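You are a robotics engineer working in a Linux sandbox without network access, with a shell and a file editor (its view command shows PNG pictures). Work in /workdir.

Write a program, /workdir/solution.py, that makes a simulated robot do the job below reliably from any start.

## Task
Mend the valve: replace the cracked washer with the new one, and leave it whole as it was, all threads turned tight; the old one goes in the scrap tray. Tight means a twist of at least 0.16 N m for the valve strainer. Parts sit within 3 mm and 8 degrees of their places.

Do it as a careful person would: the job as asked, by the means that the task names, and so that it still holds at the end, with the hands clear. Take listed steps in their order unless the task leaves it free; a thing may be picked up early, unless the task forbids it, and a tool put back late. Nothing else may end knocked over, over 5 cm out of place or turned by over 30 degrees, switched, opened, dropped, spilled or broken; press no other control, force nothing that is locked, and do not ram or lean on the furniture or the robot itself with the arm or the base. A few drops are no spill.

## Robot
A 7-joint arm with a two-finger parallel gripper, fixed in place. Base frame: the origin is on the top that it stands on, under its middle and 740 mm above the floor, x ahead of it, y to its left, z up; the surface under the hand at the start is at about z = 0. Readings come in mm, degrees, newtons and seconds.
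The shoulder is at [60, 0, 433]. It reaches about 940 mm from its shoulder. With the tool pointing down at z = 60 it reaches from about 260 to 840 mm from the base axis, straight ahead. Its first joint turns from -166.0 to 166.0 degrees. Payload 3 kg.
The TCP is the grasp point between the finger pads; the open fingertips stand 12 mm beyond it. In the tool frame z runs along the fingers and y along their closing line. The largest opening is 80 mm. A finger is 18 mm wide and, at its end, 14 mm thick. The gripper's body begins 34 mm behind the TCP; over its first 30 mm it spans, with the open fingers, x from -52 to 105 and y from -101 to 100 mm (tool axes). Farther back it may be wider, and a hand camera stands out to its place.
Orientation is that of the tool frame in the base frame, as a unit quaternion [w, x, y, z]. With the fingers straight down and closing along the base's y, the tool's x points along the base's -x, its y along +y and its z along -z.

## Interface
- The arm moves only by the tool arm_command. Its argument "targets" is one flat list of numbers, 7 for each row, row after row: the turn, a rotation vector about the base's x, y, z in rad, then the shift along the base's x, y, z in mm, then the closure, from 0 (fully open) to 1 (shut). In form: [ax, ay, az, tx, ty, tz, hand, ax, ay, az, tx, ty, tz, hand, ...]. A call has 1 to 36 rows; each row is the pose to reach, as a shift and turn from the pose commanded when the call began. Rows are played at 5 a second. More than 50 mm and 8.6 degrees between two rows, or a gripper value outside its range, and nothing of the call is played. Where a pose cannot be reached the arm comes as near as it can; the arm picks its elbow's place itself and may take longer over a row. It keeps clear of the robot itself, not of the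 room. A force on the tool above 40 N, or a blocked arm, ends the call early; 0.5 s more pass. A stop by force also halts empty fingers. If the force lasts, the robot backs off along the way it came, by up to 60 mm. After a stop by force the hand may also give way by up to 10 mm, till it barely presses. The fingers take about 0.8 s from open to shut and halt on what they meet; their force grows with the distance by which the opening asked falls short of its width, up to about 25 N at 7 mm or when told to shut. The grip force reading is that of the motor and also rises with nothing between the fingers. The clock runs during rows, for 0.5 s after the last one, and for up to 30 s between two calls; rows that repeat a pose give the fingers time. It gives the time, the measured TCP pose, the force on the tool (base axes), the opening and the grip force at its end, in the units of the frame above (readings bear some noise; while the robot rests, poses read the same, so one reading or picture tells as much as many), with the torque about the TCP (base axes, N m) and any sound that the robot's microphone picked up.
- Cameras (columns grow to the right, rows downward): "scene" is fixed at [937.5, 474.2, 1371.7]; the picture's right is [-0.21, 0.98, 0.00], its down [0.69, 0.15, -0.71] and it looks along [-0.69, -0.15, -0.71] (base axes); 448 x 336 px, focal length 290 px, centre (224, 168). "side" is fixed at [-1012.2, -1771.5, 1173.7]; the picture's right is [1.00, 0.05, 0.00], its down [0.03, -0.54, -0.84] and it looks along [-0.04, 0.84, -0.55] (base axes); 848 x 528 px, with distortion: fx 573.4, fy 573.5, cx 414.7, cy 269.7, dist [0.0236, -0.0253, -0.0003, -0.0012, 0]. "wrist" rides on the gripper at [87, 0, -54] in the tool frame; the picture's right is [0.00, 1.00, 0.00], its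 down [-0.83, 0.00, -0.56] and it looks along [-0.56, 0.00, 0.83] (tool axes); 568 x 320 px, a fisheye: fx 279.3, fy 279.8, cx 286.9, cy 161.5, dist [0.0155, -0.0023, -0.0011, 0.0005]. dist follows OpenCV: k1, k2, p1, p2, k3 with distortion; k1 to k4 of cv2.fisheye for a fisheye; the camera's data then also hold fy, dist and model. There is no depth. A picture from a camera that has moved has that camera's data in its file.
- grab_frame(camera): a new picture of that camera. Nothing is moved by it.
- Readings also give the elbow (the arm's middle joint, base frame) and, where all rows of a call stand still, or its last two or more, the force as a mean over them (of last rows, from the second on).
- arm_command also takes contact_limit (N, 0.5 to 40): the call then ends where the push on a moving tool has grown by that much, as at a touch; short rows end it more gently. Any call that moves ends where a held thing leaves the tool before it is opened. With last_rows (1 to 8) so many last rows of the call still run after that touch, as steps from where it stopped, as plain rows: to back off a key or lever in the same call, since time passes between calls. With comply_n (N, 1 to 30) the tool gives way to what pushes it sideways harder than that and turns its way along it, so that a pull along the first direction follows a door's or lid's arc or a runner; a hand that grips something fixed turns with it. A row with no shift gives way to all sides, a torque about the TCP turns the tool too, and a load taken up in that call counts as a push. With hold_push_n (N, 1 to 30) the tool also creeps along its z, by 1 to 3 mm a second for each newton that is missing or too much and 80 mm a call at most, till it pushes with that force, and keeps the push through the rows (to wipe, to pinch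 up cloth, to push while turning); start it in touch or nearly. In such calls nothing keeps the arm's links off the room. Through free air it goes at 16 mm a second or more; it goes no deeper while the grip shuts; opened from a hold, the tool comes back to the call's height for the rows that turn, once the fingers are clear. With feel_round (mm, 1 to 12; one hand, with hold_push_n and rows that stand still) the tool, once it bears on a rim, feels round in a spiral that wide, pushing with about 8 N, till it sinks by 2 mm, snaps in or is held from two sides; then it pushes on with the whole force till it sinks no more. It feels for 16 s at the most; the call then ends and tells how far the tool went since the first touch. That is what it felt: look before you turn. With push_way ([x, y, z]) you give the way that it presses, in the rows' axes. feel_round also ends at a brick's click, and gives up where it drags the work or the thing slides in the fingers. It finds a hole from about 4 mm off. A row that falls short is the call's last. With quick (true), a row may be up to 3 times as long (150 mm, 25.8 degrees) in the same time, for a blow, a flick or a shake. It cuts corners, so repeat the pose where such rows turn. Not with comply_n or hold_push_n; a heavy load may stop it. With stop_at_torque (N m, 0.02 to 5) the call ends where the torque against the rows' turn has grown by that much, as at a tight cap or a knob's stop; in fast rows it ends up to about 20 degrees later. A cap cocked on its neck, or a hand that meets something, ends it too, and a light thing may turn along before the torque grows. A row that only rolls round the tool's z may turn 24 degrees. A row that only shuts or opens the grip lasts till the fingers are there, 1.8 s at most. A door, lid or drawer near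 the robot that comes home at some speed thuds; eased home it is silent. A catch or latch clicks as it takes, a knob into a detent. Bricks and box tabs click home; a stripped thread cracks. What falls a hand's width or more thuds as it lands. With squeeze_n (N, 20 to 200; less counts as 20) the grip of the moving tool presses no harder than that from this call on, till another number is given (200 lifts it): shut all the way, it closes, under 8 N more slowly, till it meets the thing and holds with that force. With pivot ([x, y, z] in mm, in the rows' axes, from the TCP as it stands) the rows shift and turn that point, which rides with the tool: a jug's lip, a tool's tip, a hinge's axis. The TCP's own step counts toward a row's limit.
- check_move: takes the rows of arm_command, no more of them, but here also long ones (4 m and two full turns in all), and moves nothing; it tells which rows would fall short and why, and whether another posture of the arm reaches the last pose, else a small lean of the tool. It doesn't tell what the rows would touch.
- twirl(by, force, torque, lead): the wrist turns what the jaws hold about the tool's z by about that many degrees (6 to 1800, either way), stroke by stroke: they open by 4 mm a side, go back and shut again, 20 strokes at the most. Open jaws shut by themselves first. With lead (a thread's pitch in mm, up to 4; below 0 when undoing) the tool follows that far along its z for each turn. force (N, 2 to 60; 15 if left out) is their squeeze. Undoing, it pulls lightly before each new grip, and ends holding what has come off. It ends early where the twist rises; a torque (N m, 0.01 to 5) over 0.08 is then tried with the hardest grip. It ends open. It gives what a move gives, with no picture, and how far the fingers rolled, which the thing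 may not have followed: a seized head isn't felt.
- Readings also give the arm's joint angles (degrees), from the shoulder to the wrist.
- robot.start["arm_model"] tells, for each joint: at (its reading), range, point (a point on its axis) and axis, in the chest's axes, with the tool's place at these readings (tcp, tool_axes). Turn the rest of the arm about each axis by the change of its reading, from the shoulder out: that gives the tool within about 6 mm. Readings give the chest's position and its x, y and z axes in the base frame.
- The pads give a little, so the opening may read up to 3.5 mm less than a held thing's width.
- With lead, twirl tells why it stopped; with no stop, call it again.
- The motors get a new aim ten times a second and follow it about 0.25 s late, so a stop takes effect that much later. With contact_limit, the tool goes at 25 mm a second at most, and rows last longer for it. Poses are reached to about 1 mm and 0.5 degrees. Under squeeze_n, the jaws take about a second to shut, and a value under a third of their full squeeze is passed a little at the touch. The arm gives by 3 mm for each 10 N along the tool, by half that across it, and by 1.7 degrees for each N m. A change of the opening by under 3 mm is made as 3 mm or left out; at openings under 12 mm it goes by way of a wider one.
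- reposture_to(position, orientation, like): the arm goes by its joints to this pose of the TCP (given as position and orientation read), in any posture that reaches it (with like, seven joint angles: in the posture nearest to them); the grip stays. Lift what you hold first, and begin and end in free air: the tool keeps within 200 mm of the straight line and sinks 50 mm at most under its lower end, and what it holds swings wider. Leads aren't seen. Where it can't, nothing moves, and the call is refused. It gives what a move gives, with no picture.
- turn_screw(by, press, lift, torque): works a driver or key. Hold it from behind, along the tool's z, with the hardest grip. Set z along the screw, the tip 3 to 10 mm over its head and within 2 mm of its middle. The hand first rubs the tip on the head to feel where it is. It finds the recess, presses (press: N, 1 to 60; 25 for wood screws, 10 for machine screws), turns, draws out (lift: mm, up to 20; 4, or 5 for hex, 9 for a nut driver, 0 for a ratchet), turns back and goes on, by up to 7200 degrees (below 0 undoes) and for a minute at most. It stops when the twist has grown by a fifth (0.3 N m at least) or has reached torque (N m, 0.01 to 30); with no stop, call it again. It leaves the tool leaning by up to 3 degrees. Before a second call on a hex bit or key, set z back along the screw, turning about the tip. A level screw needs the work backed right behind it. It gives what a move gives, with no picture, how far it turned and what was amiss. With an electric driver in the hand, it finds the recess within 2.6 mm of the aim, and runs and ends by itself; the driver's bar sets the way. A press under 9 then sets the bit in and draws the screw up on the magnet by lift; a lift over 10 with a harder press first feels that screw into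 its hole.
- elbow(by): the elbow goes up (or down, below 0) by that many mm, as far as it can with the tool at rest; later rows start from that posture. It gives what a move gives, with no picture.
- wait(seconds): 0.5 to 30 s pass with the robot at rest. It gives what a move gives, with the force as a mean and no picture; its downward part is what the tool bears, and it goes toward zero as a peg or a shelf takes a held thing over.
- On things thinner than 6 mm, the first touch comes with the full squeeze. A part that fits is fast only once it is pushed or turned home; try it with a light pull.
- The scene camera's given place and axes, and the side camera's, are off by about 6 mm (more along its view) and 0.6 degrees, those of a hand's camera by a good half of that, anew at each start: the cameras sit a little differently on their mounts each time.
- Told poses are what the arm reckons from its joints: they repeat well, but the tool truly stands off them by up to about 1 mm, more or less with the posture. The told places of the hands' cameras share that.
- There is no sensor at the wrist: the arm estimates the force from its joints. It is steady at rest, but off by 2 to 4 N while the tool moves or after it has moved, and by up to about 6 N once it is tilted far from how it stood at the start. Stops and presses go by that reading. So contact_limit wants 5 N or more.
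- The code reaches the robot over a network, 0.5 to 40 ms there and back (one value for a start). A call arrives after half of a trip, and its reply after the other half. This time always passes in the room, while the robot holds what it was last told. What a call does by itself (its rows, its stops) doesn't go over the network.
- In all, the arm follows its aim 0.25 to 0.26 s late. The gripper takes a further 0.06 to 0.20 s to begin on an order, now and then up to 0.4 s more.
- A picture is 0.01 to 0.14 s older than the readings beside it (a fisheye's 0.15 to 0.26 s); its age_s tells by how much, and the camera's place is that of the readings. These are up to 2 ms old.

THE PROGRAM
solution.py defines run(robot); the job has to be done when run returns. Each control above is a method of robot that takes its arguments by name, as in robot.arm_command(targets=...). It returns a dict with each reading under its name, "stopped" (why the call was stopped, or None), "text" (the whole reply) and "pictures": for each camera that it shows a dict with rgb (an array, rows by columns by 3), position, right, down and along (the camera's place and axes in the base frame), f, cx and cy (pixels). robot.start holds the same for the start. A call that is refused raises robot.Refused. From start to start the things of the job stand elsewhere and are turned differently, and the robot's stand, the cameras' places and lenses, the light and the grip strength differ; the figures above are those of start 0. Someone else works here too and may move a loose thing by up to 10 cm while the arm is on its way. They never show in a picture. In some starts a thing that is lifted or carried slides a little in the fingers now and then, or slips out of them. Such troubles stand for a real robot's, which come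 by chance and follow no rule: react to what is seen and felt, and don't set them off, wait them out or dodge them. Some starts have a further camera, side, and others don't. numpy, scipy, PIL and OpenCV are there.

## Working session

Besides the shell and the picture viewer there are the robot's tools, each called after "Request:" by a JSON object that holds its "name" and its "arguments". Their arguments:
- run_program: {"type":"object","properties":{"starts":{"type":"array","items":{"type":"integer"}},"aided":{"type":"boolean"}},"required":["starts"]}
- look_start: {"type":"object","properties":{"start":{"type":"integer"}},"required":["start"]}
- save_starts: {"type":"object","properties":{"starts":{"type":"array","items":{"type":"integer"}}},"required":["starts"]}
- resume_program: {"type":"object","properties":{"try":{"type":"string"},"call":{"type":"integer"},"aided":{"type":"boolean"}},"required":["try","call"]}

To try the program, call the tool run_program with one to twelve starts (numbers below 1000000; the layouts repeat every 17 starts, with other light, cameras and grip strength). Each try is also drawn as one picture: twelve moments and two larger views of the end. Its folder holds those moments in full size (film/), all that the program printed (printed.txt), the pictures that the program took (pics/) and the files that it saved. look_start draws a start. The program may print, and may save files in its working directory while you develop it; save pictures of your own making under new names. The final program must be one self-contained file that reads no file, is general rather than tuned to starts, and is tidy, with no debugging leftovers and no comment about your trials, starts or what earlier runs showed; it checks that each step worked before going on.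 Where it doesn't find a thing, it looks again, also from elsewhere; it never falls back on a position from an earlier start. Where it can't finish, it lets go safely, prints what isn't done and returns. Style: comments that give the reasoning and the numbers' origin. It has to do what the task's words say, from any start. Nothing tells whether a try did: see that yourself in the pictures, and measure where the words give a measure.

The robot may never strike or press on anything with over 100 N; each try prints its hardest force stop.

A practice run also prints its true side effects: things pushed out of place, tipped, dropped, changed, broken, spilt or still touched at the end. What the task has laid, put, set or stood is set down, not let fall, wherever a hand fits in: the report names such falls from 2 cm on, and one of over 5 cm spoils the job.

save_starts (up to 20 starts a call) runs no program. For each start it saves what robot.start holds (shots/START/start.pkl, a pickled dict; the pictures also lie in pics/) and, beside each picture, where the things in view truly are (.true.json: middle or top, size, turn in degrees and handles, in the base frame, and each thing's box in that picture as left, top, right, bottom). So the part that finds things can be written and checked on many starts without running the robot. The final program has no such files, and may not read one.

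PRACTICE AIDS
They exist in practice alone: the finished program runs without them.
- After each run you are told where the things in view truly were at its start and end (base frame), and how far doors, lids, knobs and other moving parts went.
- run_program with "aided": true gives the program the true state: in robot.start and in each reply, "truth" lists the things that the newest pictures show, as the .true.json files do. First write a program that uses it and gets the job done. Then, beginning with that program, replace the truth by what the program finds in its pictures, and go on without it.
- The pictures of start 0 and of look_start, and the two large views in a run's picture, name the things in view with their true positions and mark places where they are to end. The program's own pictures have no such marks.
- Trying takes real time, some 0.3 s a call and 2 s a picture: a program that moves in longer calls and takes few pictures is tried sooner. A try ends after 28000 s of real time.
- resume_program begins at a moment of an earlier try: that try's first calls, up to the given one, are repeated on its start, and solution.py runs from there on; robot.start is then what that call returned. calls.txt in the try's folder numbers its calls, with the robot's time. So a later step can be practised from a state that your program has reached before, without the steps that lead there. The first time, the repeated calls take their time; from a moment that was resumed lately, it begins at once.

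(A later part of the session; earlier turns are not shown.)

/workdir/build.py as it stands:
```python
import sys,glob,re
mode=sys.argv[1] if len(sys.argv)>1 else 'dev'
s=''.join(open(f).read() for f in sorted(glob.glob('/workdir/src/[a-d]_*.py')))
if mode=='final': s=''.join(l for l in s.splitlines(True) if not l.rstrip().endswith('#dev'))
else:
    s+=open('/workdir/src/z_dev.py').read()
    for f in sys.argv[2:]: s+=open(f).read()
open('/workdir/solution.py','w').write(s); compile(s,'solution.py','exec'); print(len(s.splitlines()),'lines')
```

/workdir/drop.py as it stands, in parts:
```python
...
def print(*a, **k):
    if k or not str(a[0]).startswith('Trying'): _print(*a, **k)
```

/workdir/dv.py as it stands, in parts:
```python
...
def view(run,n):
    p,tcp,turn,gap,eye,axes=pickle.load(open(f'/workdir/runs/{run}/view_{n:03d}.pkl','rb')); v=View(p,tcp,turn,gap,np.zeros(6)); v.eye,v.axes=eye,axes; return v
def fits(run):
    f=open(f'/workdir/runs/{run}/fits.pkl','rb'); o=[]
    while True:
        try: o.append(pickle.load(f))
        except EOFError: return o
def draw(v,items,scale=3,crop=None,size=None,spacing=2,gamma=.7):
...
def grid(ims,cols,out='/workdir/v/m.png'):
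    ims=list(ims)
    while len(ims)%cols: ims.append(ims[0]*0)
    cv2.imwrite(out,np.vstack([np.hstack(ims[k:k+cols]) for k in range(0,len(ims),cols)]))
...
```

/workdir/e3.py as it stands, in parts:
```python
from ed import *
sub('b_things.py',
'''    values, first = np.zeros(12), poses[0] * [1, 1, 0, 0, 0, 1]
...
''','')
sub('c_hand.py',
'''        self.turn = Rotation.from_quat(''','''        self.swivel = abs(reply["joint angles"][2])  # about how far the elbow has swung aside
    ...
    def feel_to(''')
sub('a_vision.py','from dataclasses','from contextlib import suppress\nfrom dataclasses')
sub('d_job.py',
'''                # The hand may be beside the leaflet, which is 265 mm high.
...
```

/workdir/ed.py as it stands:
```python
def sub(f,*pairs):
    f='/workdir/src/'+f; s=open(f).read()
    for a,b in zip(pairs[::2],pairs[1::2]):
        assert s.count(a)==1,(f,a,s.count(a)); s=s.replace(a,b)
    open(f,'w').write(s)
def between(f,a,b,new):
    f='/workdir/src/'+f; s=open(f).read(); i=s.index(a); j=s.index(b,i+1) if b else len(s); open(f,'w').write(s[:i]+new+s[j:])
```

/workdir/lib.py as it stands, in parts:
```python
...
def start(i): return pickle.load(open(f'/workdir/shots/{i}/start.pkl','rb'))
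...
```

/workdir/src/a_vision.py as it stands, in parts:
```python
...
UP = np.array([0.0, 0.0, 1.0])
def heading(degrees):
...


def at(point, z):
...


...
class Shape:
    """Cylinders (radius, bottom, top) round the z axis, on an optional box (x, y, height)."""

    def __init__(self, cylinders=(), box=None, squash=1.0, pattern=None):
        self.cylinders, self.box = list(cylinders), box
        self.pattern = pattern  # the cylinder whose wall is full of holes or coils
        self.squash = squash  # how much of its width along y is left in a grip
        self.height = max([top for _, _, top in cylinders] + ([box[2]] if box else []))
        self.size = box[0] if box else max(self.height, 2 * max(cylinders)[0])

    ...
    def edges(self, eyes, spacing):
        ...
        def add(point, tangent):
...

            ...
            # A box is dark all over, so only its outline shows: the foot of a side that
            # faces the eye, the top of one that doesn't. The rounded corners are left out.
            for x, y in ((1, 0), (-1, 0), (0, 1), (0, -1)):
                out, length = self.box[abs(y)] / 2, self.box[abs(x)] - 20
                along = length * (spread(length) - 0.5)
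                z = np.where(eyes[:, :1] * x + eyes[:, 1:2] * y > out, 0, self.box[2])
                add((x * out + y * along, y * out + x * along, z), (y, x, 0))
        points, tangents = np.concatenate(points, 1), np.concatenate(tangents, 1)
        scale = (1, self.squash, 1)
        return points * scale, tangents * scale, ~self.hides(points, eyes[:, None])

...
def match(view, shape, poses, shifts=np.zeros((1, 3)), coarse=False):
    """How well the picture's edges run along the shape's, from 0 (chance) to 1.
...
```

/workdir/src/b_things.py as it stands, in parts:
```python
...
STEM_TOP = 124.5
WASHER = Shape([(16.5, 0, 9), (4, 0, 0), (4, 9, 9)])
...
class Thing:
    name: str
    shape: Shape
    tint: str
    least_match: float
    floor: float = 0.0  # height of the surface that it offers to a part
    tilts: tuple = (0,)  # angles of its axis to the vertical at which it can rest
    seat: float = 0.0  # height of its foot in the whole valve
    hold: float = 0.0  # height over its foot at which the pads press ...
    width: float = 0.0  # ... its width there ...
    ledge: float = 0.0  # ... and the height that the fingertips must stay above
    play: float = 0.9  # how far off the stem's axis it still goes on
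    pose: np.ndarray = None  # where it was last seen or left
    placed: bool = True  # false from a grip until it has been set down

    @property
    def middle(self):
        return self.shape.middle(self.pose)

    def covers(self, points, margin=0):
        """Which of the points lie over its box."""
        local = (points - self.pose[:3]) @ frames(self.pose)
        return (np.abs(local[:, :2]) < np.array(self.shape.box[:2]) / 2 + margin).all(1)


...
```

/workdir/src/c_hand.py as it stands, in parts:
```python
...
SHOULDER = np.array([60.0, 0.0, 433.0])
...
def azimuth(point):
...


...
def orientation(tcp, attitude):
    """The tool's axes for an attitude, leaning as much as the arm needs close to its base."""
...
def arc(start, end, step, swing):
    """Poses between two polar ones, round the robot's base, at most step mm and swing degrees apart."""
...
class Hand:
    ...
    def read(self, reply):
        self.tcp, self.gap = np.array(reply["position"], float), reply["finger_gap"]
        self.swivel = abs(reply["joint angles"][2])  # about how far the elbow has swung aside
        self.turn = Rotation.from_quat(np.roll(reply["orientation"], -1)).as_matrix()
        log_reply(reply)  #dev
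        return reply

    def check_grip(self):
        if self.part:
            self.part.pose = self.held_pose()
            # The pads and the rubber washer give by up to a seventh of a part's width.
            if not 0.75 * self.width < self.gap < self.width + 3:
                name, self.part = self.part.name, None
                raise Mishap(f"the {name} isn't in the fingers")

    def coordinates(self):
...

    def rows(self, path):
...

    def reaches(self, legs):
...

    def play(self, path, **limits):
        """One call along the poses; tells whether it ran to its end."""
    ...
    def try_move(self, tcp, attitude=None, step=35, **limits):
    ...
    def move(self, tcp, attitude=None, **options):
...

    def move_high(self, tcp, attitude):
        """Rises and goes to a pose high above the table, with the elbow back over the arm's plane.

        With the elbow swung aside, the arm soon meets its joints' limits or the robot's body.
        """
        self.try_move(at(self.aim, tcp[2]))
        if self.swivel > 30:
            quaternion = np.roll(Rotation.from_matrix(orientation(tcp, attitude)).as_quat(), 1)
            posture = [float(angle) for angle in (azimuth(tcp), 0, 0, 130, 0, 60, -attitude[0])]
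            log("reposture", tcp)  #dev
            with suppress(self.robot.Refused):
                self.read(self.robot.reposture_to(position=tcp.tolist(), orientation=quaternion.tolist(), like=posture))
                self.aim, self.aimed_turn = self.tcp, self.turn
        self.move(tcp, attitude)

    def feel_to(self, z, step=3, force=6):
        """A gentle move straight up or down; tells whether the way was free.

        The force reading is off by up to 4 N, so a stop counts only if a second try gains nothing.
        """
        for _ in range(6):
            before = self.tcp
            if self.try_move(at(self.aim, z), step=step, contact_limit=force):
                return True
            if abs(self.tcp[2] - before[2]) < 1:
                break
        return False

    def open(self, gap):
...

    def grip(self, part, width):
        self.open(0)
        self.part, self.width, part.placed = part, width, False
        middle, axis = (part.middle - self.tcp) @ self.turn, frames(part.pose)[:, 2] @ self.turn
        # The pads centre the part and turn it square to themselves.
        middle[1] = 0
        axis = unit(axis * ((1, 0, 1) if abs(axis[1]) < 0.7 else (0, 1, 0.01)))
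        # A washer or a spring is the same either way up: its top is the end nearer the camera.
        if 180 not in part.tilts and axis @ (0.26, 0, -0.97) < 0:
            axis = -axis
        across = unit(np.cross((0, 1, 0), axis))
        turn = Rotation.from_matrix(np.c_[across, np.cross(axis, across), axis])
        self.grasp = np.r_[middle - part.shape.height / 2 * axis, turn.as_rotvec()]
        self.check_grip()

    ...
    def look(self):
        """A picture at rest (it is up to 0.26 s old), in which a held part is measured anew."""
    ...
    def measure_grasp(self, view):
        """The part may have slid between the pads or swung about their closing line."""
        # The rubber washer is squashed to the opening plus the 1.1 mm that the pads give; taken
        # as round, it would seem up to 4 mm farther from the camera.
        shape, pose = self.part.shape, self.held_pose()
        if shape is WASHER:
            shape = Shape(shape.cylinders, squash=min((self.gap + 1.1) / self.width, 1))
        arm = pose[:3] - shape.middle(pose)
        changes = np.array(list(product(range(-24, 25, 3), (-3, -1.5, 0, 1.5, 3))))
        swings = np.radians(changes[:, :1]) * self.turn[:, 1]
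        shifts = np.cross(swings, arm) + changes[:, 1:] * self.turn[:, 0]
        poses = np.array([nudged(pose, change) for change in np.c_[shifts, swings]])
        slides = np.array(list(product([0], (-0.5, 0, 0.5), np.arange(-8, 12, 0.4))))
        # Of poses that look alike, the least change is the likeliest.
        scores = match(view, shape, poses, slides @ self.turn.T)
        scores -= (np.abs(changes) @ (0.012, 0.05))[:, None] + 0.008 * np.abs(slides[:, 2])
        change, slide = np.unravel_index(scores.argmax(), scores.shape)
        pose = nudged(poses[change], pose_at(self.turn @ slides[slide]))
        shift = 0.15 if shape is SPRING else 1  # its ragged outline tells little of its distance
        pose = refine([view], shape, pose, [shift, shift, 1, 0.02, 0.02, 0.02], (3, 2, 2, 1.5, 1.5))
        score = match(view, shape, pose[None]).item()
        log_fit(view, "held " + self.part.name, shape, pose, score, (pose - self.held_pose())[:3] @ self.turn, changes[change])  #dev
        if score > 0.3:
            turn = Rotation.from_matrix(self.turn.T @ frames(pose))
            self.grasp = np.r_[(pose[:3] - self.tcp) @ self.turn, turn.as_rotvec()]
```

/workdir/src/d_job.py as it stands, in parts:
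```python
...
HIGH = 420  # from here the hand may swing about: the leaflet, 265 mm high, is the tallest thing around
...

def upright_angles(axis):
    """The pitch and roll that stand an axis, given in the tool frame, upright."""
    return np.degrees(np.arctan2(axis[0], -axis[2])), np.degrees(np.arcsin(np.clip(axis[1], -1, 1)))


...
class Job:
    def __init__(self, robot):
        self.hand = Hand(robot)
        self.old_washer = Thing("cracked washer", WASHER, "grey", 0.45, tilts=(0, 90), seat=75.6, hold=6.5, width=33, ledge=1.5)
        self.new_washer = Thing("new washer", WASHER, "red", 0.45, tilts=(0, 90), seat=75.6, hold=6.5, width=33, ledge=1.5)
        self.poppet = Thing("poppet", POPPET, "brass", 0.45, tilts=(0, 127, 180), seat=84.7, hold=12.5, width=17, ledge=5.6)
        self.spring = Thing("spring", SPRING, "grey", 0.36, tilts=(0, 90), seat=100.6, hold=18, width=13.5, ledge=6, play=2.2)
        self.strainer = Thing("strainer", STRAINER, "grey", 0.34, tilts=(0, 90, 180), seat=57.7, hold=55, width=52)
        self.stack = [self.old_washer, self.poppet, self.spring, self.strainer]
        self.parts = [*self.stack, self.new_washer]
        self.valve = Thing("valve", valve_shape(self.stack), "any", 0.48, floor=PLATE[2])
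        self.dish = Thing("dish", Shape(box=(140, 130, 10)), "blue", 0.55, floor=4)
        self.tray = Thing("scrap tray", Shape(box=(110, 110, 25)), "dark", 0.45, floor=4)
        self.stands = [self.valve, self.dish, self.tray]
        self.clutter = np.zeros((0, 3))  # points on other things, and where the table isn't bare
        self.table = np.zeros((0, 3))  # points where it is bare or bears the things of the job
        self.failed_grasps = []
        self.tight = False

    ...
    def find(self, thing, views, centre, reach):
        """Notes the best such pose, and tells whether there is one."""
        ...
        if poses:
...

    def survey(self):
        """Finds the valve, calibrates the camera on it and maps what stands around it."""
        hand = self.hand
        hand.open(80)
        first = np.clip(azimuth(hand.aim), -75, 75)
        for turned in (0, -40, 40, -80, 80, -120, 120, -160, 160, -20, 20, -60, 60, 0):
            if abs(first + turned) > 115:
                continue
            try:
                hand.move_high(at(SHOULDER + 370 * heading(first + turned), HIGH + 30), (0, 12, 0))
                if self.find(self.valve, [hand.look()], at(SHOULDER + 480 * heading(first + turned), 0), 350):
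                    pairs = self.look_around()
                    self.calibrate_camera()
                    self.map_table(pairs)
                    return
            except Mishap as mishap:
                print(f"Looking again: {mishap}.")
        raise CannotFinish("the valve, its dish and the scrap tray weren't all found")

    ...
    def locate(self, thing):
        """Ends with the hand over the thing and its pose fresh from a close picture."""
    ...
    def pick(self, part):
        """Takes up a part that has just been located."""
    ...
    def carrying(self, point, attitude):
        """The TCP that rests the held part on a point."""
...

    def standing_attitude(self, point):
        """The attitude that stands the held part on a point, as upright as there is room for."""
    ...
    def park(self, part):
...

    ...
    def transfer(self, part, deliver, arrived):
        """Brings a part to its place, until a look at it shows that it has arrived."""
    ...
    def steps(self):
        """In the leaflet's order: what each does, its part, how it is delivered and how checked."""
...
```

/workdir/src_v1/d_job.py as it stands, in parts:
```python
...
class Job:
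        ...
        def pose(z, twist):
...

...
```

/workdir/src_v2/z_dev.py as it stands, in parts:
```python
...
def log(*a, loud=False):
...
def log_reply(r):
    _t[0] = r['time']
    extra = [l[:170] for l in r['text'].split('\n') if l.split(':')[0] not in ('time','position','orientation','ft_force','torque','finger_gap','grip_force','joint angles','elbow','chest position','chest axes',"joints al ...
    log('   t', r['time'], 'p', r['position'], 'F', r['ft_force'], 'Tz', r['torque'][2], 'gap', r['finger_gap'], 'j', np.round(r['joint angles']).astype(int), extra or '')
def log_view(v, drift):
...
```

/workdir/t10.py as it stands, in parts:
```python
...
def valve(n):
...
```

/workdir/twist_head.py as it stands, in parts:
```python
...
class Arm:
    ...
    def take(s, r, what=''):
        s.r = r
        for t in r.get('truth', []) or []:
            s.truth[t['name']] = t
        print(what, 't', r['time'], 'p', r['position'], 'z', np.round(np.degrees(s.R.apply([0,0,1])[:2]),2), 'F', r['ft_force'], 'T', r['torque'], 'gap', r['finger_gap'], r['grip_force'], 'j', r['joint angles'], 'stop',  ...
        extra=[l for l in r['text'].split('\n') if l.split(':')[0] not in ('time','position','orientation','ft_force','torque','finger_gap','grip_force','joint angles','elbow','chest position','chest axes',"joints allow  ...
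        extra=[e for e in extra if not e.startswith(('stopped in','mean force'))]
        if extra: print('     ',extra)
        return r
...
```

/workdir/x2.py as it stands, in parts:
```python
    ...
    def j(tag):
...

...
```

```bash
cd /workdir && grep -l squeeze *.py | head; grep -h "grip_force\|squeeze" runs/020_start16/calls.txt | head -3; head -5 runs/020_start16/calls.txt | cut -c1-200; cat > t25.py <<'E'
from dv import *
run='020_start16'; F=fits(run); ims=[]
for n in (29,):
    v=view(run,n)
    its=[(Shape(cy,box,squash=(30/33 if 'held' in name else 1)),po) for k,name,cy,box,po,sc in F if k==n]
    ims+= [draw(v,its[:1],6,size=(120,120)),draw(v,its[:1],6,size=(120,120),spacing=100)]
    print([ (name,sc) for k,name,cy,box,po,sc in F if k==n])
grid(ims,2)
E
python t25.py; grep calib runs/020_start16/log.txt
```

```text
1 0.9 s arm_command
2 2.1 s arm_command
3 3.2 s arm_command
4 4.2 s wait
5 4.2 s grab_frame
[('held new washer', 0.8094587193737237), ('valve', np.float64(0.6976644304450467))]
calibrated [-3.17 -0.93  5.33] [ 0.25  0.34 -0.59] [478.4  289.53   0.     0.     0.     0.22] [0.53 0.69 0.78 0.75 0.73]
```

View /workdir/v/m.png

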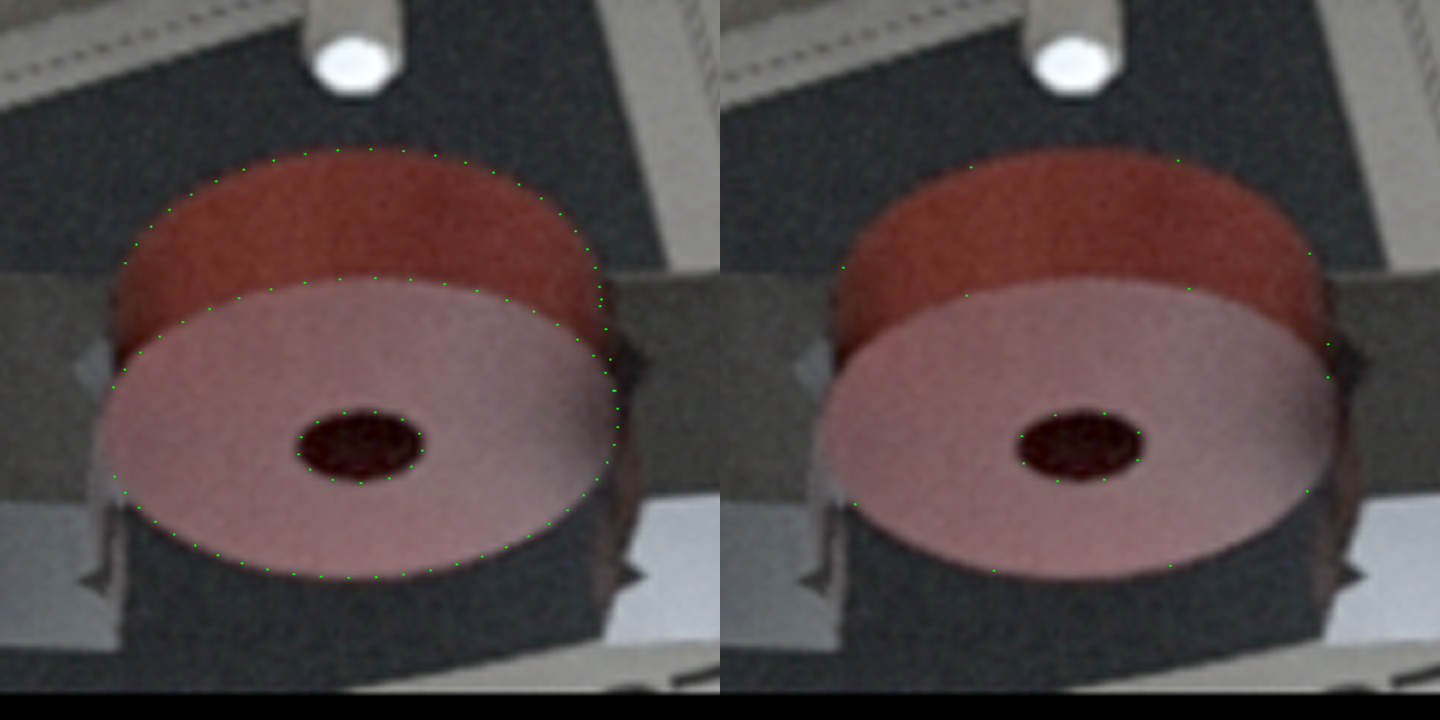

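```bash
cd /workdir && cat > t26.py <<'E'
import glob,re,numpy as np
np.set_printoptions(precision=2,suppress=True)
R={}
for d in sorted(glob.glob('runs/01[5-9]*')+glob.glob('runs/020*')):
    try: L=open(d+'/log.txt').read().split('\n')
    except: continue
    seen=set(); gap=None; step=None
    for l in L:
        m=re.search(r'gap ([\d.]+)',l)
        if m: gap=float(m[1])
        if l.startswith('====='): step=l
        m=re.match(r'FIT \d+ held (.*?) ([\d.]+) \[.*?\] tilt ([\d.]+) \[(.*?)\]',l)
        if m and step not in seen:
            seen.add(step); R.setdefault(step,[]).append((d[5:],float(m[2]),float(m[3]),gap,np.array(m[4].split(),float)))
for k,v in R.items():
    a=np.array([x[4] for x in v]); print(k,len(v),'median',np.median(a,0),'mad',np.median(abs(a-np.median(a,0)),0)*1.5)
    if 'new' in k:
        for x in v: print('   ',*x)
E
python t26.py
```

```text
===== strainer park 8 median [ 0.01 -0.07 -0.19] mad [0.31 0.23 0.63]
===== spring park 8 median [-0.03  0.01 -0.53] mad [0.42 0.22 0.86]
===== poppet park 5 median [-0.45 -0.16 -0.33] mad [0.33 0.12 0.3 ]
===== cracked washer scrap 10 median [ 0.22 -0.12 -0.2 ] mad [0.65 0.17 0.21]
===== new washer fit 10 median [-0.14  0.07  0.15] mad [0.73 0.27 0.53]
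    015_start2 0.67 0.47 28.6 [-0.58 -0.37  0.23]
    015_start3 0.67 0.3 28.2 [ 0.34 -0.13 -0.12]
    016_start7 0.74 0.71 29.4 [-0.64  0.15  0.16]
    016_start8 0.6 0.6 28.3 [-0.67  0.14  1.15]
    016_start9 0.77 0.29 29.2 [-0.23  0.33  0.16]
    019_start10 0.66 0.13 29.1 [ 0.04 -0.19  0.14]
    019_start12 0.65 0.24 28.1 [-0.69  0.38  1.31]
    019_start13 0.48 0.67 29.0 [-0.05 -0.   -0.66]
    020_start14 0.69 0.54 27.9 [ 0.37  0.13 -0.42]
    020_start16 0.81 0.06 28.9 [ 0.37 -0.1  -0.29]
===== poppet fit 9 median [-0.04 -0.14  0.01] mad [0.29 0.14 0.65]
===== spring fit 8 median [-0.01  0.03 -0.4 ] mad [0.48 0.2  1.03]
===== strainer fit 7 median [ 0.05 -0.19  0.15] mad [1.03 0.3  0.04]
```

```bash
cd /workdir && cat > x3.py <<'E'

def _probe(job, part, tag):
    hand = job.hand
    job.locate(job.valve)
    attitude = job.standing_attitude(job.valve.pose[:3] + part.seat * UP)
    forward = heading(azimuth(job.valve.pose) + attitude[0]); side = np.cross(UP, forward)
    centre = job.carrying(job.valve.pose[:3] + STEM_TOP * UP, attitude)
    print(tag, 'gap', hand.gap, 'grasp', hand.grasp[:3], 'force', hand.robot.wait(seconds=0.5)['grip_force'])
    for way, name in ((forward, 'ahead'), (side, 'aside')):
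        out = []
        for d in (-1.5, 0.3, -1.2, 0.6, -0.9, 0.9, -0.6, 1.2, -0.3, 1.5, 0):
            hand.move(centre + d * way + 5 * UP, attitude)
            ok = hand.feel_to(centre[2] - 3.5, step=1.5, force=5)
            off = hand.tcp - centre
            out.append((round(float(off @ forward), 1), round(float(off @ side), 1), 'in' if ok else '--'))
            hand.feel_to(centre[2] + 5, step=3, force=10)
        print('  ', name, ' '.join(f'{a},{b}{c}' for a, b, c in sorted(out, key=lambda t: t[name == 'aside'])))
    job.locate(job.valve); print('   after', hand.grasp[:3], hand.gap)

def run(robot):
    job = Job(robot); steps = job.steps(); job.survey(); hand = job.hand
    for s in steps[:4]: job.transfer(*s[1:])
    w = job.new_washer
    job.locate(w); job.pick(w)
    _probe(job, w, 'full')
    r = robot.arm_command(targets=hand.rows([(hand.aim, hand.aimed_turn)] * 6), squeeze_n=20); hand.read(r); print('sq20', r['finger_gap'], r['grip_force'])
    _probe(job, w, 'sq20')
    job.park(w); job.locate(w)
    op = hand.open
    hand.open = lambda gap: op(gap or 30.5)
    job.pick(w)
    _probe(job, w, 'ask30.5')
E
python build.py dev x3.py
```

```text
1393 lines
```

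Request:
{"name": "run_program", "arguments": {"starts": [16,14]}}

```text
start 16: the program ran to its end; ended at 598 s after 489 calls; force stops 0; side effects: valve washer is still touched; picture: runs/028_start16/film.png
truly, at the start (base frame, mm): foot valve middle [478.0, 289.0, 63.0], turned 12.0 degrees; new washer middle [299.0, 258.0, 9.0], turned -57.0 degrees; valve strainer middle [478.0, 289.0, 95.0], turned 12.0 degrees; scrap tray inside top [632.0, 242.0, 4.0], turned 19.0 degrees; scrap tray middle [632.0, 242.0, 13.0], turned 19.0 degrees
truly, at the end (base frame, mm): foot valve middle [478.0, 289.0, 63.0], turned 12.0 degrees; new washer middle [480.0, 289.0, 154.0], turned -78.0 degrees; valve poppet middle [628.0, 49.0, 8.0], turned -18.0 degrees; valve spring middle [645.0, 127.0, 13.0], turned -27.0 degrees; valve strainer middle [478.0, 110.0, 37.0], turned 48.0 degrees; cracked washer middle [633.0, 243.0, 9.0], turned 0.0 degrees; scrap tray inside top [632.0, 242.0, 4.0], turned 19.0 degrees; foot valve leaflet middle [417.0, 470.0, 133.0], turned -2.0 degrees; scrap tray middle [632.0, 242.0, 13.0], turned 19.0 degrees; valve parts dish middle [299.0, 258.0, 5.0], turned 33.0 degrees; yellow banana plug middle [741.0, 550.0, 45.0], turned 0.0 degrees; blue banana plug middle [782.0, 550.0, 45.0], turned 0.0 degrees; yellow test lead middle [844.0, 447.0, 13.0]; red test lead middle [864.0, 441.0, 18.0]; red banana plug middle [823.0, 550.0, 45.0], turned 0.0 degrees; yellow fish t-shirt middle [72.0, 426.0, 32.0], its own corners (two of the hem, then the upper outer ends) [[81.0, 408.0, 21.0], [87.0, 429.0, 1.0], [12.0, 445.0, 1.0], [177.0, 450.0, 8.0]], the middle of its top edge [76.0, 488.0, 1.0], 19% lying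 open
full gap 28.9 grasp [ 0.15 -0.62 13.44] force 27.1
   ahead -1.1,0.2in -1.0,0.1in -0.9,-0.2in -0.2,-0.4in -0.1,-0.6in -0.0,-0.7in 0.1,-0.4in 0.4,-0.2-- 0.9,-0.5-- 1.3,-0.3-- 1.4,-0.4--
   aside -0.4,-2.1-- 0.2,-1.9-- 0.2,-1.1-- 0.6,-1.1-- 0.2,-1.1-- 0.0,-0.5in -0.0,-0.5-- 0.2,-0.3in 0.1,-0.2in 0.1,0.1-- 0.1,0.2--
   after [ 0.34 -0.06 12.97] 28.9
sq20 29.6 18.2
sq20 gap 29.6 grasp [ 0.26 -0.02 12.96] force 18.2
   ahead -1.3,-0.5in -1.1,-0.5in -0.2,-0.7-- -0.1,-0.5in -0.1,-0.6in 0.3,-0.7-- 0.6,-1.0-- 0.7,-0.1-- 1.3,-0.9-- 1.4,-1.0-- 1.6,-1.0--
   aside 0.7,-2.6-- 1.0,-2.2-- 0.6,-2.0-- 1.0,-1.4-- 0.5,-1.2-- 0.6,-1.1-- 0.7,-0.5-- 0.4,-0.3-- 0.6,0.1-- 0.6,0.1-- 0.4,0.2--
   after [ 0.69 -0.12 13.42] 29.6
ask30.5 gap 32.0 grasp [-0.38 -0.28 14.24] force 6.6
   ahead -0.8,-0.1in -0.7,-0.7in -0.6,-0.4in 0.0,-0.8in 0.1,-0.7in 0.4,-1.1-- 0.6,-0.6in 0.6,-0.4in 1.4,-0.5-- 1.5,-0.9-- 1.5,-0.6--
   aside 0.0,-2.4-- -0.0,-2.3-- 0.1,-2.2-- 0.4,-1.3-- 0.7,-1.1in 0.4,-1.0in 0.6,-0.8in 0.8,-0.3in 0.7,-0.3in 0.3,-0.2in 0.5,-0.1in
   after [-0.13 -0.   13.11] 31.6

start 14: the program ran to its end; ended at 583 s after 472 calls; force stops 0; side effects: valve washer is still touched; picture: runs/028_start14/film.png
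truly, at the start (base frame, mm): foot valve middle [453.0, 168.0, 63.0], turned -36.0 degrees; new washer middle [290.0, 230.0, 9.0], turned -90.0 degrees; valve strainer middle [453.0, 168.0, 95.0], turned -36.0 degrees; scrap tray inside top [618.0, 218.0, 4.0], turned 18.0 degrees; scrap tray middle [618.0, 218.0, 13.0], turned 18.0 degrees
truly, at the end (base frame, mm): foot valve middle [453.0, 168.0, 63.0], turned -36.0 degrees; new washer middle [454.0, 168.0, 154.0], turned -150.0 degrees; valve poppet middle [438.0, -57.0, 8.0], turned -68.0 degrees; valve spring middle [410.0, 19.0, 13.0], turned -56.0 degrees; valve strainer middle [573.0, 18.0, 37.0], turned -8.0 degrees; cracked washer middle [618.0, 218.0, 9.0], turned -38.0 degrees; scrap tray inside top [618.0, 218.0, 4.0], turned 18.0 degrees; scrap tray middle [618.0, 218.0, 13.0], turned 18.0 degrees; valve parts dish middle [290.0, 230.0, 5.0], turned 0.0 degrees; foot valve leaflet middle [474.0, 448.0, 133.0], turned 0.0 degrees
full gap 27.9 grasp [ 0.45  0.04 13.02] force 44.8
   ahead -1.3,-0.1in -0.9,-0.1in -0.6,-0.6in -0.3,-0.1in -0.3,-0.8-- 0.0,-0.4-- 0.6,-0.5-- 0.6,0.3-- 0.9,-0.1-- 1.1,0.3-- 1.3,-0.6--
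   aside 0.3,-1.8-- 0.1,-1.1-- -0.1,-0.9-- -0.1,-0.6in 0.0,-0.5in -0.2,-0.3in -0.2,-0.1in 0.1,-0.0-- 0.6,0.2-- -0.2,0.3-- 0.2,0.6--
   after [ 0.75  0.13 13.11] 31.2
sq20 31.5 19.7
sq20 gap 31.5 grasp [ 0.58  0.23 13.18] force 19.1
   ahead -1.1,-0.1in -0.8,-0.7in -0.7,-0.2in -0.6,-0.2in -0.2,-0.3in 0.3,-0.5in 0.4,-0.3-- 0.6,-0.1-- 1.1,-0.2-- 1.7,-0.7-- 1.7,-0.6--
   aside 0.2,-1.6-- 0.2,-1.4-- 0.0,-1.0-- 0.3,-0.8-- 0.2,-0.6-- 0.2,-0.1in 0.7,-0.1in 0.5,0.1in 0.1,0.2in 0.4,0.5in 0.4,0.8in
   after [ 0.47  0.04 13.23] 31.5
ask30.5 gap 31.8 grasp [-0.37  0.03 14.36] force 6.1
   ahead -0.9,-0.3in -0.8,-0.8in -0.5,-0.8in -0.1,-0.5in 0.1,-0.6in 0.3,-0.7in 0.4,-0.2in 0.6,-0.5in 1.4,-0.3-- 1.4,-0.7-- 1.6,-0.9--
   aside 0.6,-1.6-- 0.5,-1.2in 0.4,-1.1-- 0.4,-1.0in 0.9,-0.7in 0.9,-0.6in -0.2,-0.4in 0.6,-0.1in 0.5,0.4in 0.3,0.4in 0.4,0.8in
   after [-0.21  0.11 13.27] 32.4
```

```bash
cd /workdir
cat runs/0[12]*/log.txt | grep -o "\[['\"][a-z].*" | sed -E 's/[0-9.]+/N/g' | cut -c1-200 | sort | uniq -c | sort -rn | head -20
cat > x3.py <<'E'

def run(robot):
    hand = Hand(robot)
    for g in (60, 43, 30, 38, 30, 50, 29.5, 45, 29, 20, 0):
        hand.open(g); r = robot.wait(seconds=0.5); print(g, hand.gap, r['finger_gap'], r['grip_force'])
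E
python build.py dev x3.py
```

```text
    357 ["stopped in row N: the force on the tool changed by as much as was asked; the commanded pose now lies on the row's line, as far along as the tool got"]
    211 ['grey'] mid [N N  N] OK
     66 ['grey'] mid [ N -N   N] OK
     48 ['grey'] mid [ N -N   N] no
     48 ['brass'] mid [N N  N] OK
     38 ['forced']
     37 ['grey'] mid [N N   N] OK
     37 ['dark'] mid [N N  N] OK
     35 ['grey'] mid [N N  N ] OK
     35 ["out of reach, approached as far as the arm can: row N (row N: the arm would meet the robot's body; short by N mm and N degrees)"]
     33 ['grey'] mid [N N  N] no
     33 ['blue'] mid [N N   N] OK
     27 ['fingers rolled: N', 'strokes: N', 'stopped: the twist at the wrist rose to the torque asked for']
     27 ['brass'] mid [ N -N   N] no
     19 ['stopped in row N: the torque grew by the amount asked; the commanded pose is now the measured one']
     18 ['grey'] mid [ N -N    N] no
     18 ['brass'] mid [N N   N] OK
     17 ['coiled'] mid [ N -N    N] OK
     17 ['brass', 'brass'] mid [N N  N] OK
     15 ['grey'] mid [N  N  N] OK
1366 lines
```

Request:
{"name": "run_program", "arguments": {"starts": [14]}}

```text
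start 14: the program ran to its end; ended at 24 s after 22 calls; force stops 0; side effects: none; picture: runs/029_start14/film.png
truly, at the start (base frame, mm): foot valve middle [453.0, 168.0, 63.0], turned -36.0 degrees; new washer middle [290.0, 230.0, 9.0], turned -90.0 degrees; valve strainer middle [453.0, 168.0, 95.0], turned -36.0 degrees; scrap tray inside top [618.0, 218.0, 4.0], turned 18.0 degrees; scrap tray middle [618.0, 218.0, 13.0], turned 18.0 degrees
truly, at the end (base frame, mm): foot valve middle [453.0, 168.0, 63.0], turned -36.0 degrees; new washer middle [290.0, 230.0, 9.0], turned -90.0 degrees; valve strainer middle [453.0, 168.0, 95.0], turned -36.0 degrees; scrap tray inside top [618.0, 218.0, 4.0], turned 18.0 degrees; scrap tray middle [618.0, 218.0, 13.0], turned 18.0 degrees
60 60.0 60.0 0.1
43 42.9 42.9 0.1
30 30.0 30.0 0.0
38 38.1 38.1 0.0
30 30.0 30.0 0.0
50 50.1 50.1 0.1
29.5 30.0 30.0 0.1
45 45.0 45.0 0.0
29 29.1 29.1 0.1
20 20.1 20.1 0.1
0 0.0 0.0 34.8
```

```bash
cd /workdir && cat runs/0[12]*/log.txt | grep "^   t " | grep -o "\] \[['\"].*" | sed -E 's/[0-9.]+/N/g' | cut -c1-220 | sort | uniq -c | sort -rn | head -20; grep -h -B3 -A2 "left the\|leaves\|slip" runs/01[2-9]*/log.txt | cut -c1-260 | head -30
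```

```text
    310 ] ["stopped in row N: the force on the tool changed by as much as was asked; the commanded pose now lies on the row's line, as far along as the tool got"]
     38 ] ['forced']
     33 ] ["out of reach, approached as far as the arm can: row N (row N: the arm would meet the robot's body; short by N mm and N degrees)"]
     23 ] ['fingers rolled: N', 'strokes: N', 'stopped: the twist at the wrist rose to the torque asked for']
     15 ] ['stopped in row N: the torque grew by the amount asked; the commanded pose is now the measured one']
      6 ] ['out of reach, approached as far as the arm can: row N']
      6 ] ['out of reach, approached as far as the arm can: row N (row N: the arm is stretched; short by N mm and N degrees)']
      5 ] ['stopped in row N: the held thing left the tool; the commanded pose is now the measured one']
      3 ] ['stopped in row N: the force on the tool passed its limit at N N (the readings are from after the stop); the commanded pose is now the measured one']
      3 ] ['fingers rolled: N', 'strokes: N']
      2 ] ['heard: thud', 'stopped in row N: the held thing left the tool; the commanded pose is now the measured one']
open 0
   t 166.5 p [453.0, 154.5, 119.6] F [0.0, 1.3, 0.7] Tz 0.14 gap 12.8 j [ 96  53 -62 141  84  45 -84] 
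move [453.2 154.2 166. ] [30  0  0] {'contact_limit': 10}
   t 168.8 p [453.3, 154.5, 163.2] F [1.3, 2.3, -0.8] Tz -0.18 gap 0.0 j [102  49 -70 144  76  47 -80] ['stopped in row 10: the held thing left the tool; the commanded pose is now the measured one']
MISHAP the spring isn't in the fingers
open 30
--
move [512.23 349.22  37.82] [30  0  0] {'contact_limit': 10}
   t 380.8 p [512.3, 349.1, 38.0] F [0.3, 1.7, -0.5] Tz -0.13 gap 12.8 j [ 83  63 -42 109  70  40 -72] 
move [512.23 349.22 166.18] [30  0  0] 
   t 381.9 p [511.8, 348.9, 139.4] F [-0.6, 1.2, -0.3] Tz 0.04 gap 0.0 j [ 91  52 -53 116  62  46 -68] ['stopped in row 4: the held thing left the tool; the commanded pose is now the measured one']
MISHAP the spring isn't in the fingers
open 30
--
move [513.7  350.55 160.  ] [30. 50.  0.] 
   t 409.0 p [513.7, 350.6, 160.3] F [-0.8, 0.8, -0.2] Tz 0.27 gap 12.0 j [ 78  71 -51  74  22  98 -41] 
move [513.7  350.55  53.19] [30. 50.  0.] 
   t 410.3 p [513.3, 350.9, 53.1] F [1.8, 1.9, 0.7] Tz 0.13 gap 0.0 j [ 73  82 -46  64  26  94 -37] ['stopped in row 4: the held thing left the tool; the commanded pose is now the measured one']
MISHAP the spring isn't in the fingers
open 30
--
open 0
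   t 278.3 p [586.1, -14.5, 16.9] F [1.0, -0.2, 0.2] Tz 0.09 gap 16.1 j [ 20  50 -16 119  46  17 -63] 
move [585.96 -13.85  37.27] [30  0  0] {'contact_limit': 10}
   t 279.7 p [586.3, -14.2, 37.2] F [1.7, 0.4, 1.0] Tz -0.12 gap 0.0 j [ 22  47 -17 121  44  18 -62] ['stopped in row 5: the held thing left the tool; the commanded pose is now the measured one']
MISHAP the poppet isn't in the fingers
open 30
--
move [586.89 -12.92  37.27] [30  0  0] {'contact_limit': 10}
   t 295.3 p [587.0, -13.1, 36.8] F [0.2, 0.4, 0.1] Tz -0.08 gap 15.8 j [ 22  47 -17 121  44  18 -61] 
```

```bash
cd /workdir && sed -i "s/if 'new' in k:/if 'cracked' in k:/" t26.py && python t26.py | grep -A10 cracked; cat x2.py; cat ed.py
```

```text
===== cracked washer scrap 10 median [ 0.22 -0.12 -0.2 ] mad [0.65 0.17 0.21]
    015_start2 0.65 0.19 31.6 [-0.77 -0.14 -0.13]
    015_start3 0.47 5.17 31.0 [ 0.58 -0.47 -0.25]
    016_start7 0.49 0.36 31.1 [ 0.89  0.23 -0.27]
    016_start8 0.47 0.52 31.5 [ 0.3   0.04 -0.36]
    016_start9 0.47 0.25 31.4 [ 0.82 -0.09 -0.47]
    019_start10 0.51 0.1 31.8 [-0.62 -0.2   0.6 ]
    019_start12 0.45 0.22 31.3 [ 0.29 -0.08 -0.37]
    019_start13 0.43 0.31 31.5 [-0.23  0.02 -0.08]
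    020_start14 0.53 0.37 31.8 [-0.19 -0.26  0.55]
    020_start16 0.51 0.41 31.6 [ 0.16 -0.17 -0.14]
def run(robot):
    h = Hand(robot)
    def rp(tcp, att, like=True):
        tcp = np.array(tcp, float)
        q = np.roll(Rotation.from_matrix(orientation(tcp, att)).as_quat(), 1)
        k = dict(like=[float(a) for a in (azimuth(tcp), 0, 0, 130, 0, 60, -att[0])]) if like else {}
        try:
            r = h.read(robot.reposture_to(position=tcp.tolist(), orientation=q.tolist(), **k)); h.aim, h.aimed_turn = h.tcp, h.turn
            print('ok', tcp, att, r['joint angles'], r['time']); return True
        except robot.Refused as e: print('refused', tcp, att, e)

    def j(tag):
        r = robot.wait(seconds=.5); print(tag, np.round(r['joint angles']), r['elbow'], r['position'], r['time'])

    def ck(legs):
        stops = [h.coordinates()] + [polar(np.array(p, float), a) for p, a in legs]
        path = [pose for start, end in zip(stops, stops[1:]) for pose in arc(start, end, 120, 25)]
        print('check', legs, len(path), robot.check_move(targets=h.rows(path))['text'][:420])



    print(h.try_move(at(SHOULDER + 520 * heading(azimuth(h.aim)), 450))); j('out')
    for k in range(7):
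        c = h.coordinates(); e = np.r_[520 if k < 1 else 400, c[1] + 45, 450, -60, 0, 0]
        print(h.play(arc(c, e, 35, 8))); j(f'az {e[1]:.0f}')
        h.attitude = (-60, 0, 0)
        if k >= 1 and rp([188, 439, 450], (0, 0, 0)): break
        if k >= 2: rp(h.aim, h.attitude)
def sub(f,*pairs):
    f='/workdir/src/'+f; s=open(f).read()
    for a,b in zip(pairs[::2],pairs[1::2]):
        assert s.count(a)==1,(f,a,s.count(a)); s=s.replace(a,b)
    open(f,'w').write(s)
def between(f,a,b,new):
    f='/workdir/src/'+f; s=open(f).read(); i=s.index(a); j=s.index(b,i+1) if b else len(s); open(f,'w').write(s[:i]+new+s[j:])
```

```bash
cd /workdir && cat > e4.py <<'E'
from ed import *
sub('a_vision.py',
"def __init__(self, cylinders=(), box=None, squash=1.0, pattern=None):","def __init__(self, cylinders=(), box=None, pattern=None):",
"        self.squash = squash  # how much of its width along y is left in a grip\n","",
"        scale = (1, self.squash, 1)\n        return points * scale, tangents * scale, ~","        return points, tangents, ~")
sub('b_things.py',
"    play: float = 0.9","    close_to: float = 0.0  # the opening that the fingers are told\n    play: float = 0.9")
sub('c_hand.py',
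"""        self.tcp, self.gap = np.array(reply["position"], float), reply["finger_gap"]
""","""        self.tcp, self.gap, self.squeeze = np.array(reply["position"], float), reply["finger_gap"], reply["grip_force"]
""",
"""            # The pads and the rubber washer give by up to a seventh of a part's width.
            if not 0.75 * self.width < self.gap < self.width + 3:
""","""            # Empty fingers read 0.1 N, unless they are shut on each other.
            if self.squeeze < 2 or not 0.75 * self.width < self.gap < self.width + 3:
""",
"        self.open(0)\n","        self.open(min(part.close_to, width - 3))\n",
"""        # The rubber washer is squashed to the opening plus the 1.1 mm that the pads give; taken
        # as round, it would seem up to 4 mm farther from the camera.
""","",
"""        if shape is WASHER:
            shape = Shape(shape.cylinders, squash=min((self.gap + 1.1) / self.width, 1))
""","")
sub('d_job.py','''"red", 0.45, tilts=(0, 90), seat=75.6, hold=6.5, width=33, ledge=1.5)''','''"red", 0.45, tilts=(0, 90), seat=75.6, hold=6.5, width=33, ledge=1.5, close_to=30)''')
sub('z_dev.py',"'gap', r['finger_gap'],","'gap', r['finger_gap'], r['grip_force'],")
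E
python e4.py; cat runs/027_start11/printed.txt | cut -c1-200; ls shots | wc -l
```

```text
False
out [ 31. -72.  54. 144.  52.  97.  45.] [-220.8, -89.1, 574.0] [-48.1, 343.4, 450.4] 6.7
True
az 152 [ 52. -66.  71. 117.  61.  95.  18.] [-173.0, -172.0, 583.9] [-401.1, 240.3, 449.6] 10.8
True
az 197 [108. -82.  58. 137.  61. 105.   8.] [91.1, -313.0, 520.9] [-321.3, -119.7, 449.3] 15.2
ok [188. 439. 450.] (0, 0, 0) [70.9, -16.3, 2.6, 133.6, 1.0, 62.8, -1.0] 20.1
37
```

Request:
{"name": "save_starts", "arguments": {"starts": [198,215,232,249,266,283,200,201,202,203,204,205,206,207,208,209,210,211,212,213]}}

```text
shots/198: start.pkl, pics/000_scene.true.json, pics/000_wrist.true.json, pics/000_side.true.json
shots/215: start.pkl, pics/000_scene.true.json, pics/000_wrist.true.json, pics/000_side.true.json
shots/232: start.pkl, pics/000_scene.true.json, pics/000_wrist.true.json, pics/000_side.true.json
shots/249: start.pkl, pics/000_scene.true.json, pics/000_wrist.true.json, pics/000_side.true.json
shots/266: start.pkl, pics/000_scene.true.json, pics/000_wrist.true.json, pics/000_side.true.json
shots/283: start.pkl, pics/000_scene.true.json, pics/000_wrist.true.json, pics/000_side.true.json
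shots/200: start.pkl, pics/000_scene.true.json, pics/000_wrist.true.json, pics/000_side.true.json
shots/201: start.pkl, pics/000_scene.true.json, pics/000_wrist.true.json, pics/000_side.true.json
shots/202: start.pkl, pics/000_scene.true.json, pics/000_wrist.true.json, pics/000_side.true.json
shots/203: start.pkl, pics/000_scene.true.json, pics/000_wrist.true.json, pics/000_side.true.json
shots/204: start.pkl, pics/000_scene.true.json, pics/000_wrist.true.json, pics/000_side.true.json
shots/205: start.pkl, pics/000_scene.true.json, pics/000_wrist.true.json, pics/000_side.true.json
shots/206: start.pkl, pics/000_scene.true.json, pics/000_wrist.true.json, pics/000_side.true.json
shots/207: start.pkl, pics/000_scene.true.json, pics/000_wrist.true.json, pics/000_side.true.json
shots/208: start.pkl, pics/000_scene.true.json, pics/000_wrist.true.json, pics/000_side.true.json
shots/209: start.pkl, pics/000_scene.true.json, pics/000_wrist.true.json, pics/000_side.true.json
shots/210: start.pkl, pics/000_scene.true.json, pics/000_wrist.true.json, pics/000_side.true.json
shots/211: start.pkl, pics/000_scene.true.json, pics/000_wrist.true.json, pics/000_side.true.json
shots/212: start.pkl, pics/000_scene.true.json, pics/000_wrist.true.json, pics/000_side.true.json
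shots/213: start.pkl, pics/000_scene.true.json, pics/000_wrist.true.json, pics/000_side.true.json
```

```bash
cd /workdir && cat > t27.py <<'E'
import pickle,glob,numpy as np,json,sys
np.set_printoptions(linewidth=200,suppress=True)
for n in sorted((int(d.split('/')[1]) for d in glob.glob('shots/*')),key=lambda n:(n%17,n)):
    s=pickle.load(open(f'shots/{n}/start.pkl','rb')); j=np.round(s['joint angles']).astype(int)
    T=json.load(open(f'shots/{n}/pics/000_scene.true.json')); T=T if isinstance(T,list) else T.get('things',T)
    v=[t.get('centre') for t in T if t['name']=='foot valve']
    if abs(j[2])>30 or n%17==11 or len(sys.argv)>1: print(n%17,n,np.round(s['position']).astype(int),j,np.round(s['elbow']).astype(int),v)
E
python t27.py
```

```text
2 206 [ 15 468 340] [ 54  -8  42 140   7  46  90] [ 26  47 754] [[242.0, 483.0, 63.0]]
5 5 [550 -71 381] [ 24  -6 -32 133  -4  53  -5] [109 -26 755] [[481.0, 214.0, 63.0]]
6 6 [ 436 -201  336] [ 14 -17 -43 148 -16  46 -16] [ 39 -63 753] [[499.0, -180.0, 63.0]]
11 11 [-94 323 296] [ 51 -49  71 158  56  59  75] [-139 -121  662] [[188.0, 439.0, 63.0]]
11 28 [238 489 372] [ 69  -1   1 129   0  52  70] [ 87  74 750] [[187.0, 439.0, 63.0]]
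11 45 [276 463 333] [ 65   1   0 133   0  46  65] [ 98  81 747] [[187.0, 439.0, 63.0]]
11 62 [265 441 305] [ 65   0   0 139   0  41  65] [ 96  77 748] [[188.0, 439.0, 63.0]]
11 79 [256 341 294] [ 58 -13   2 156   1  37  60] [ 63   9 759] [[188.0, 439.0, 63.0]]
11 198 [439 312 363] [ 37  -5   2 135   0  50  39] [103  36 755] [[188.0, 439.0, 63.0]]
11 215 [253 374 369] [ 61 -17   1 147   1  50  62] [ 51 -11 759] [[188.0, 439.0, 63.0]]
11 232 [262 467 376] [ 64  -3   2 131   0  52  66] [ 86  61 753] [[187.0, 439.0, 63.0]]
11 249 [363 322 322] [ 45  -9   2 146   0  42  47] [ 83  26 758] [[188.0, 439.0, 63.0]]
11 266 [ -7 452 361] [ 53 -14  45 141  13  50  88] [  0  18 754] [[188.0, 439.0, 63.0]]
11 283 [-167  512  281] [131  14 -17 125   6  42 110] [-23 133 720] [[188.0, 439.0, 63.0]]
12 29 [-144  444  338] [ 75  -4  40 137   3  46 112] [ 20  56 752] [[207.0, 479.0, 63.0]]
14 31 [ 453 -173  330] [ 20 -16 -44 148 -16  45 -12] [ 52 -64 753] [[453.0, 168.0, 63.0]]
```

```bash
cd /workdir && cat > e4.py <<'E'
from ed import *
between('c_hand.py','    def move_high(','    def feel_to(','''    def reposture(self, tcp, attitude):
        """Goes to a pose by the joints, to end with the elbow straight up; tells whether it could."""
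        quaternion = np.roll(Rotation.from_matrix(orientation(tcp, attitude)).as_quat(), 1)
        posture = [float(angle) for angle in (azimuth(tcp), 0, 0, 130, 0, 60, -attitude[0])]
        log("reposture", tcp)  #dev
        try:
            self.read(self.robot.reposture_to(position=tcp.tolist(), orientation=quaternion.tolist(), like=posture))
        except self.robot.Refused:
            return False
        self.aim, self.aimed_turn, self.attitude = self.tcp, self.turn, attitude
        return True

    def unhook(self, tcp, attitude):
        """An arm that is bent round the mast on the robot's stand gets free by swinging on backward."""
        self.try_move(at(self.aim, tcp[2]))
        side = np.sign(azimuth(self.aim))
        for radius in (520, 400, 400):
            if self.reaches([(tcp, attitude)]) or self.reposture(tcp, attitude):
                return
            start, self.attitude = self.coordinates(), (-60 * side, 0, 0)
            self.play(arc(start, (radius, start[1] + 45 * side, tcp[2], *self.attitude), 35, 8))

    def move_high(self, tcp, attitude):
        """Rises and goes to a pose high above the table, with the elbow back over the arm's plane.

        With the elbow swung aside, the arm soon meets its joints' limits or the robot's body.
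        """
        self.try_move(at(self.aim, tcp[2]))
        if self.swivel > 30 or not self.reaches([(tcp, attitude)]):
            self.reposture(tcp, attitude)
        self.move(tcp, attitude)

''')
sub('d_job.py','''        for turned in (0, -40, 40, -80, 80, -120, 120, -160, 160, -20, 20, -60, 60, 0):
            if abs(first + turned) > 115:
                continue
            try:
                hand.move_high(at(SHOULDER + 370 * heading(first + turned), HIGH + 30), (0, 12, 0))
                if self.find(self.valve, [hand.look()], at(SHOULDER + 480 * heading(first + turned), 0), 350):
''','''        bearings = first + np.array([0, -40, 40, -80, 80, -120, 120, -160, 160, -20, 20, -60, 60, 0])
        hand.unhook(*lookout(first))
        for bearing in bearings[np.abs(bearings) <= 115]:
            try:
                hand.move_high(*lookout(bearing))
                if self.find(self.valve, [hand.look()], at(SHOULDER + 480 * heading(bearing), 0), 350):
''',
'''def upright_angles(axis):''','''def lookout(bearing):
    """A pose from which the camera overlooks the table at a bearing."""
    return at(SHOULDER + 370 * heading(bearing), HIGH + 30), (0, 12, 0)


def upright_angles(axis):''')
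E
python e4.py; cat > x1.py <<'E'

def run(robot):
    job = Job(robot); job.survey(); r = robot.wait(seconds=.5); print(r['time'], r['joint angles'], [s.pose[:3].round() for s in job.stands])
E
python build.py dev x1.py
```

```text
1381 lines
```

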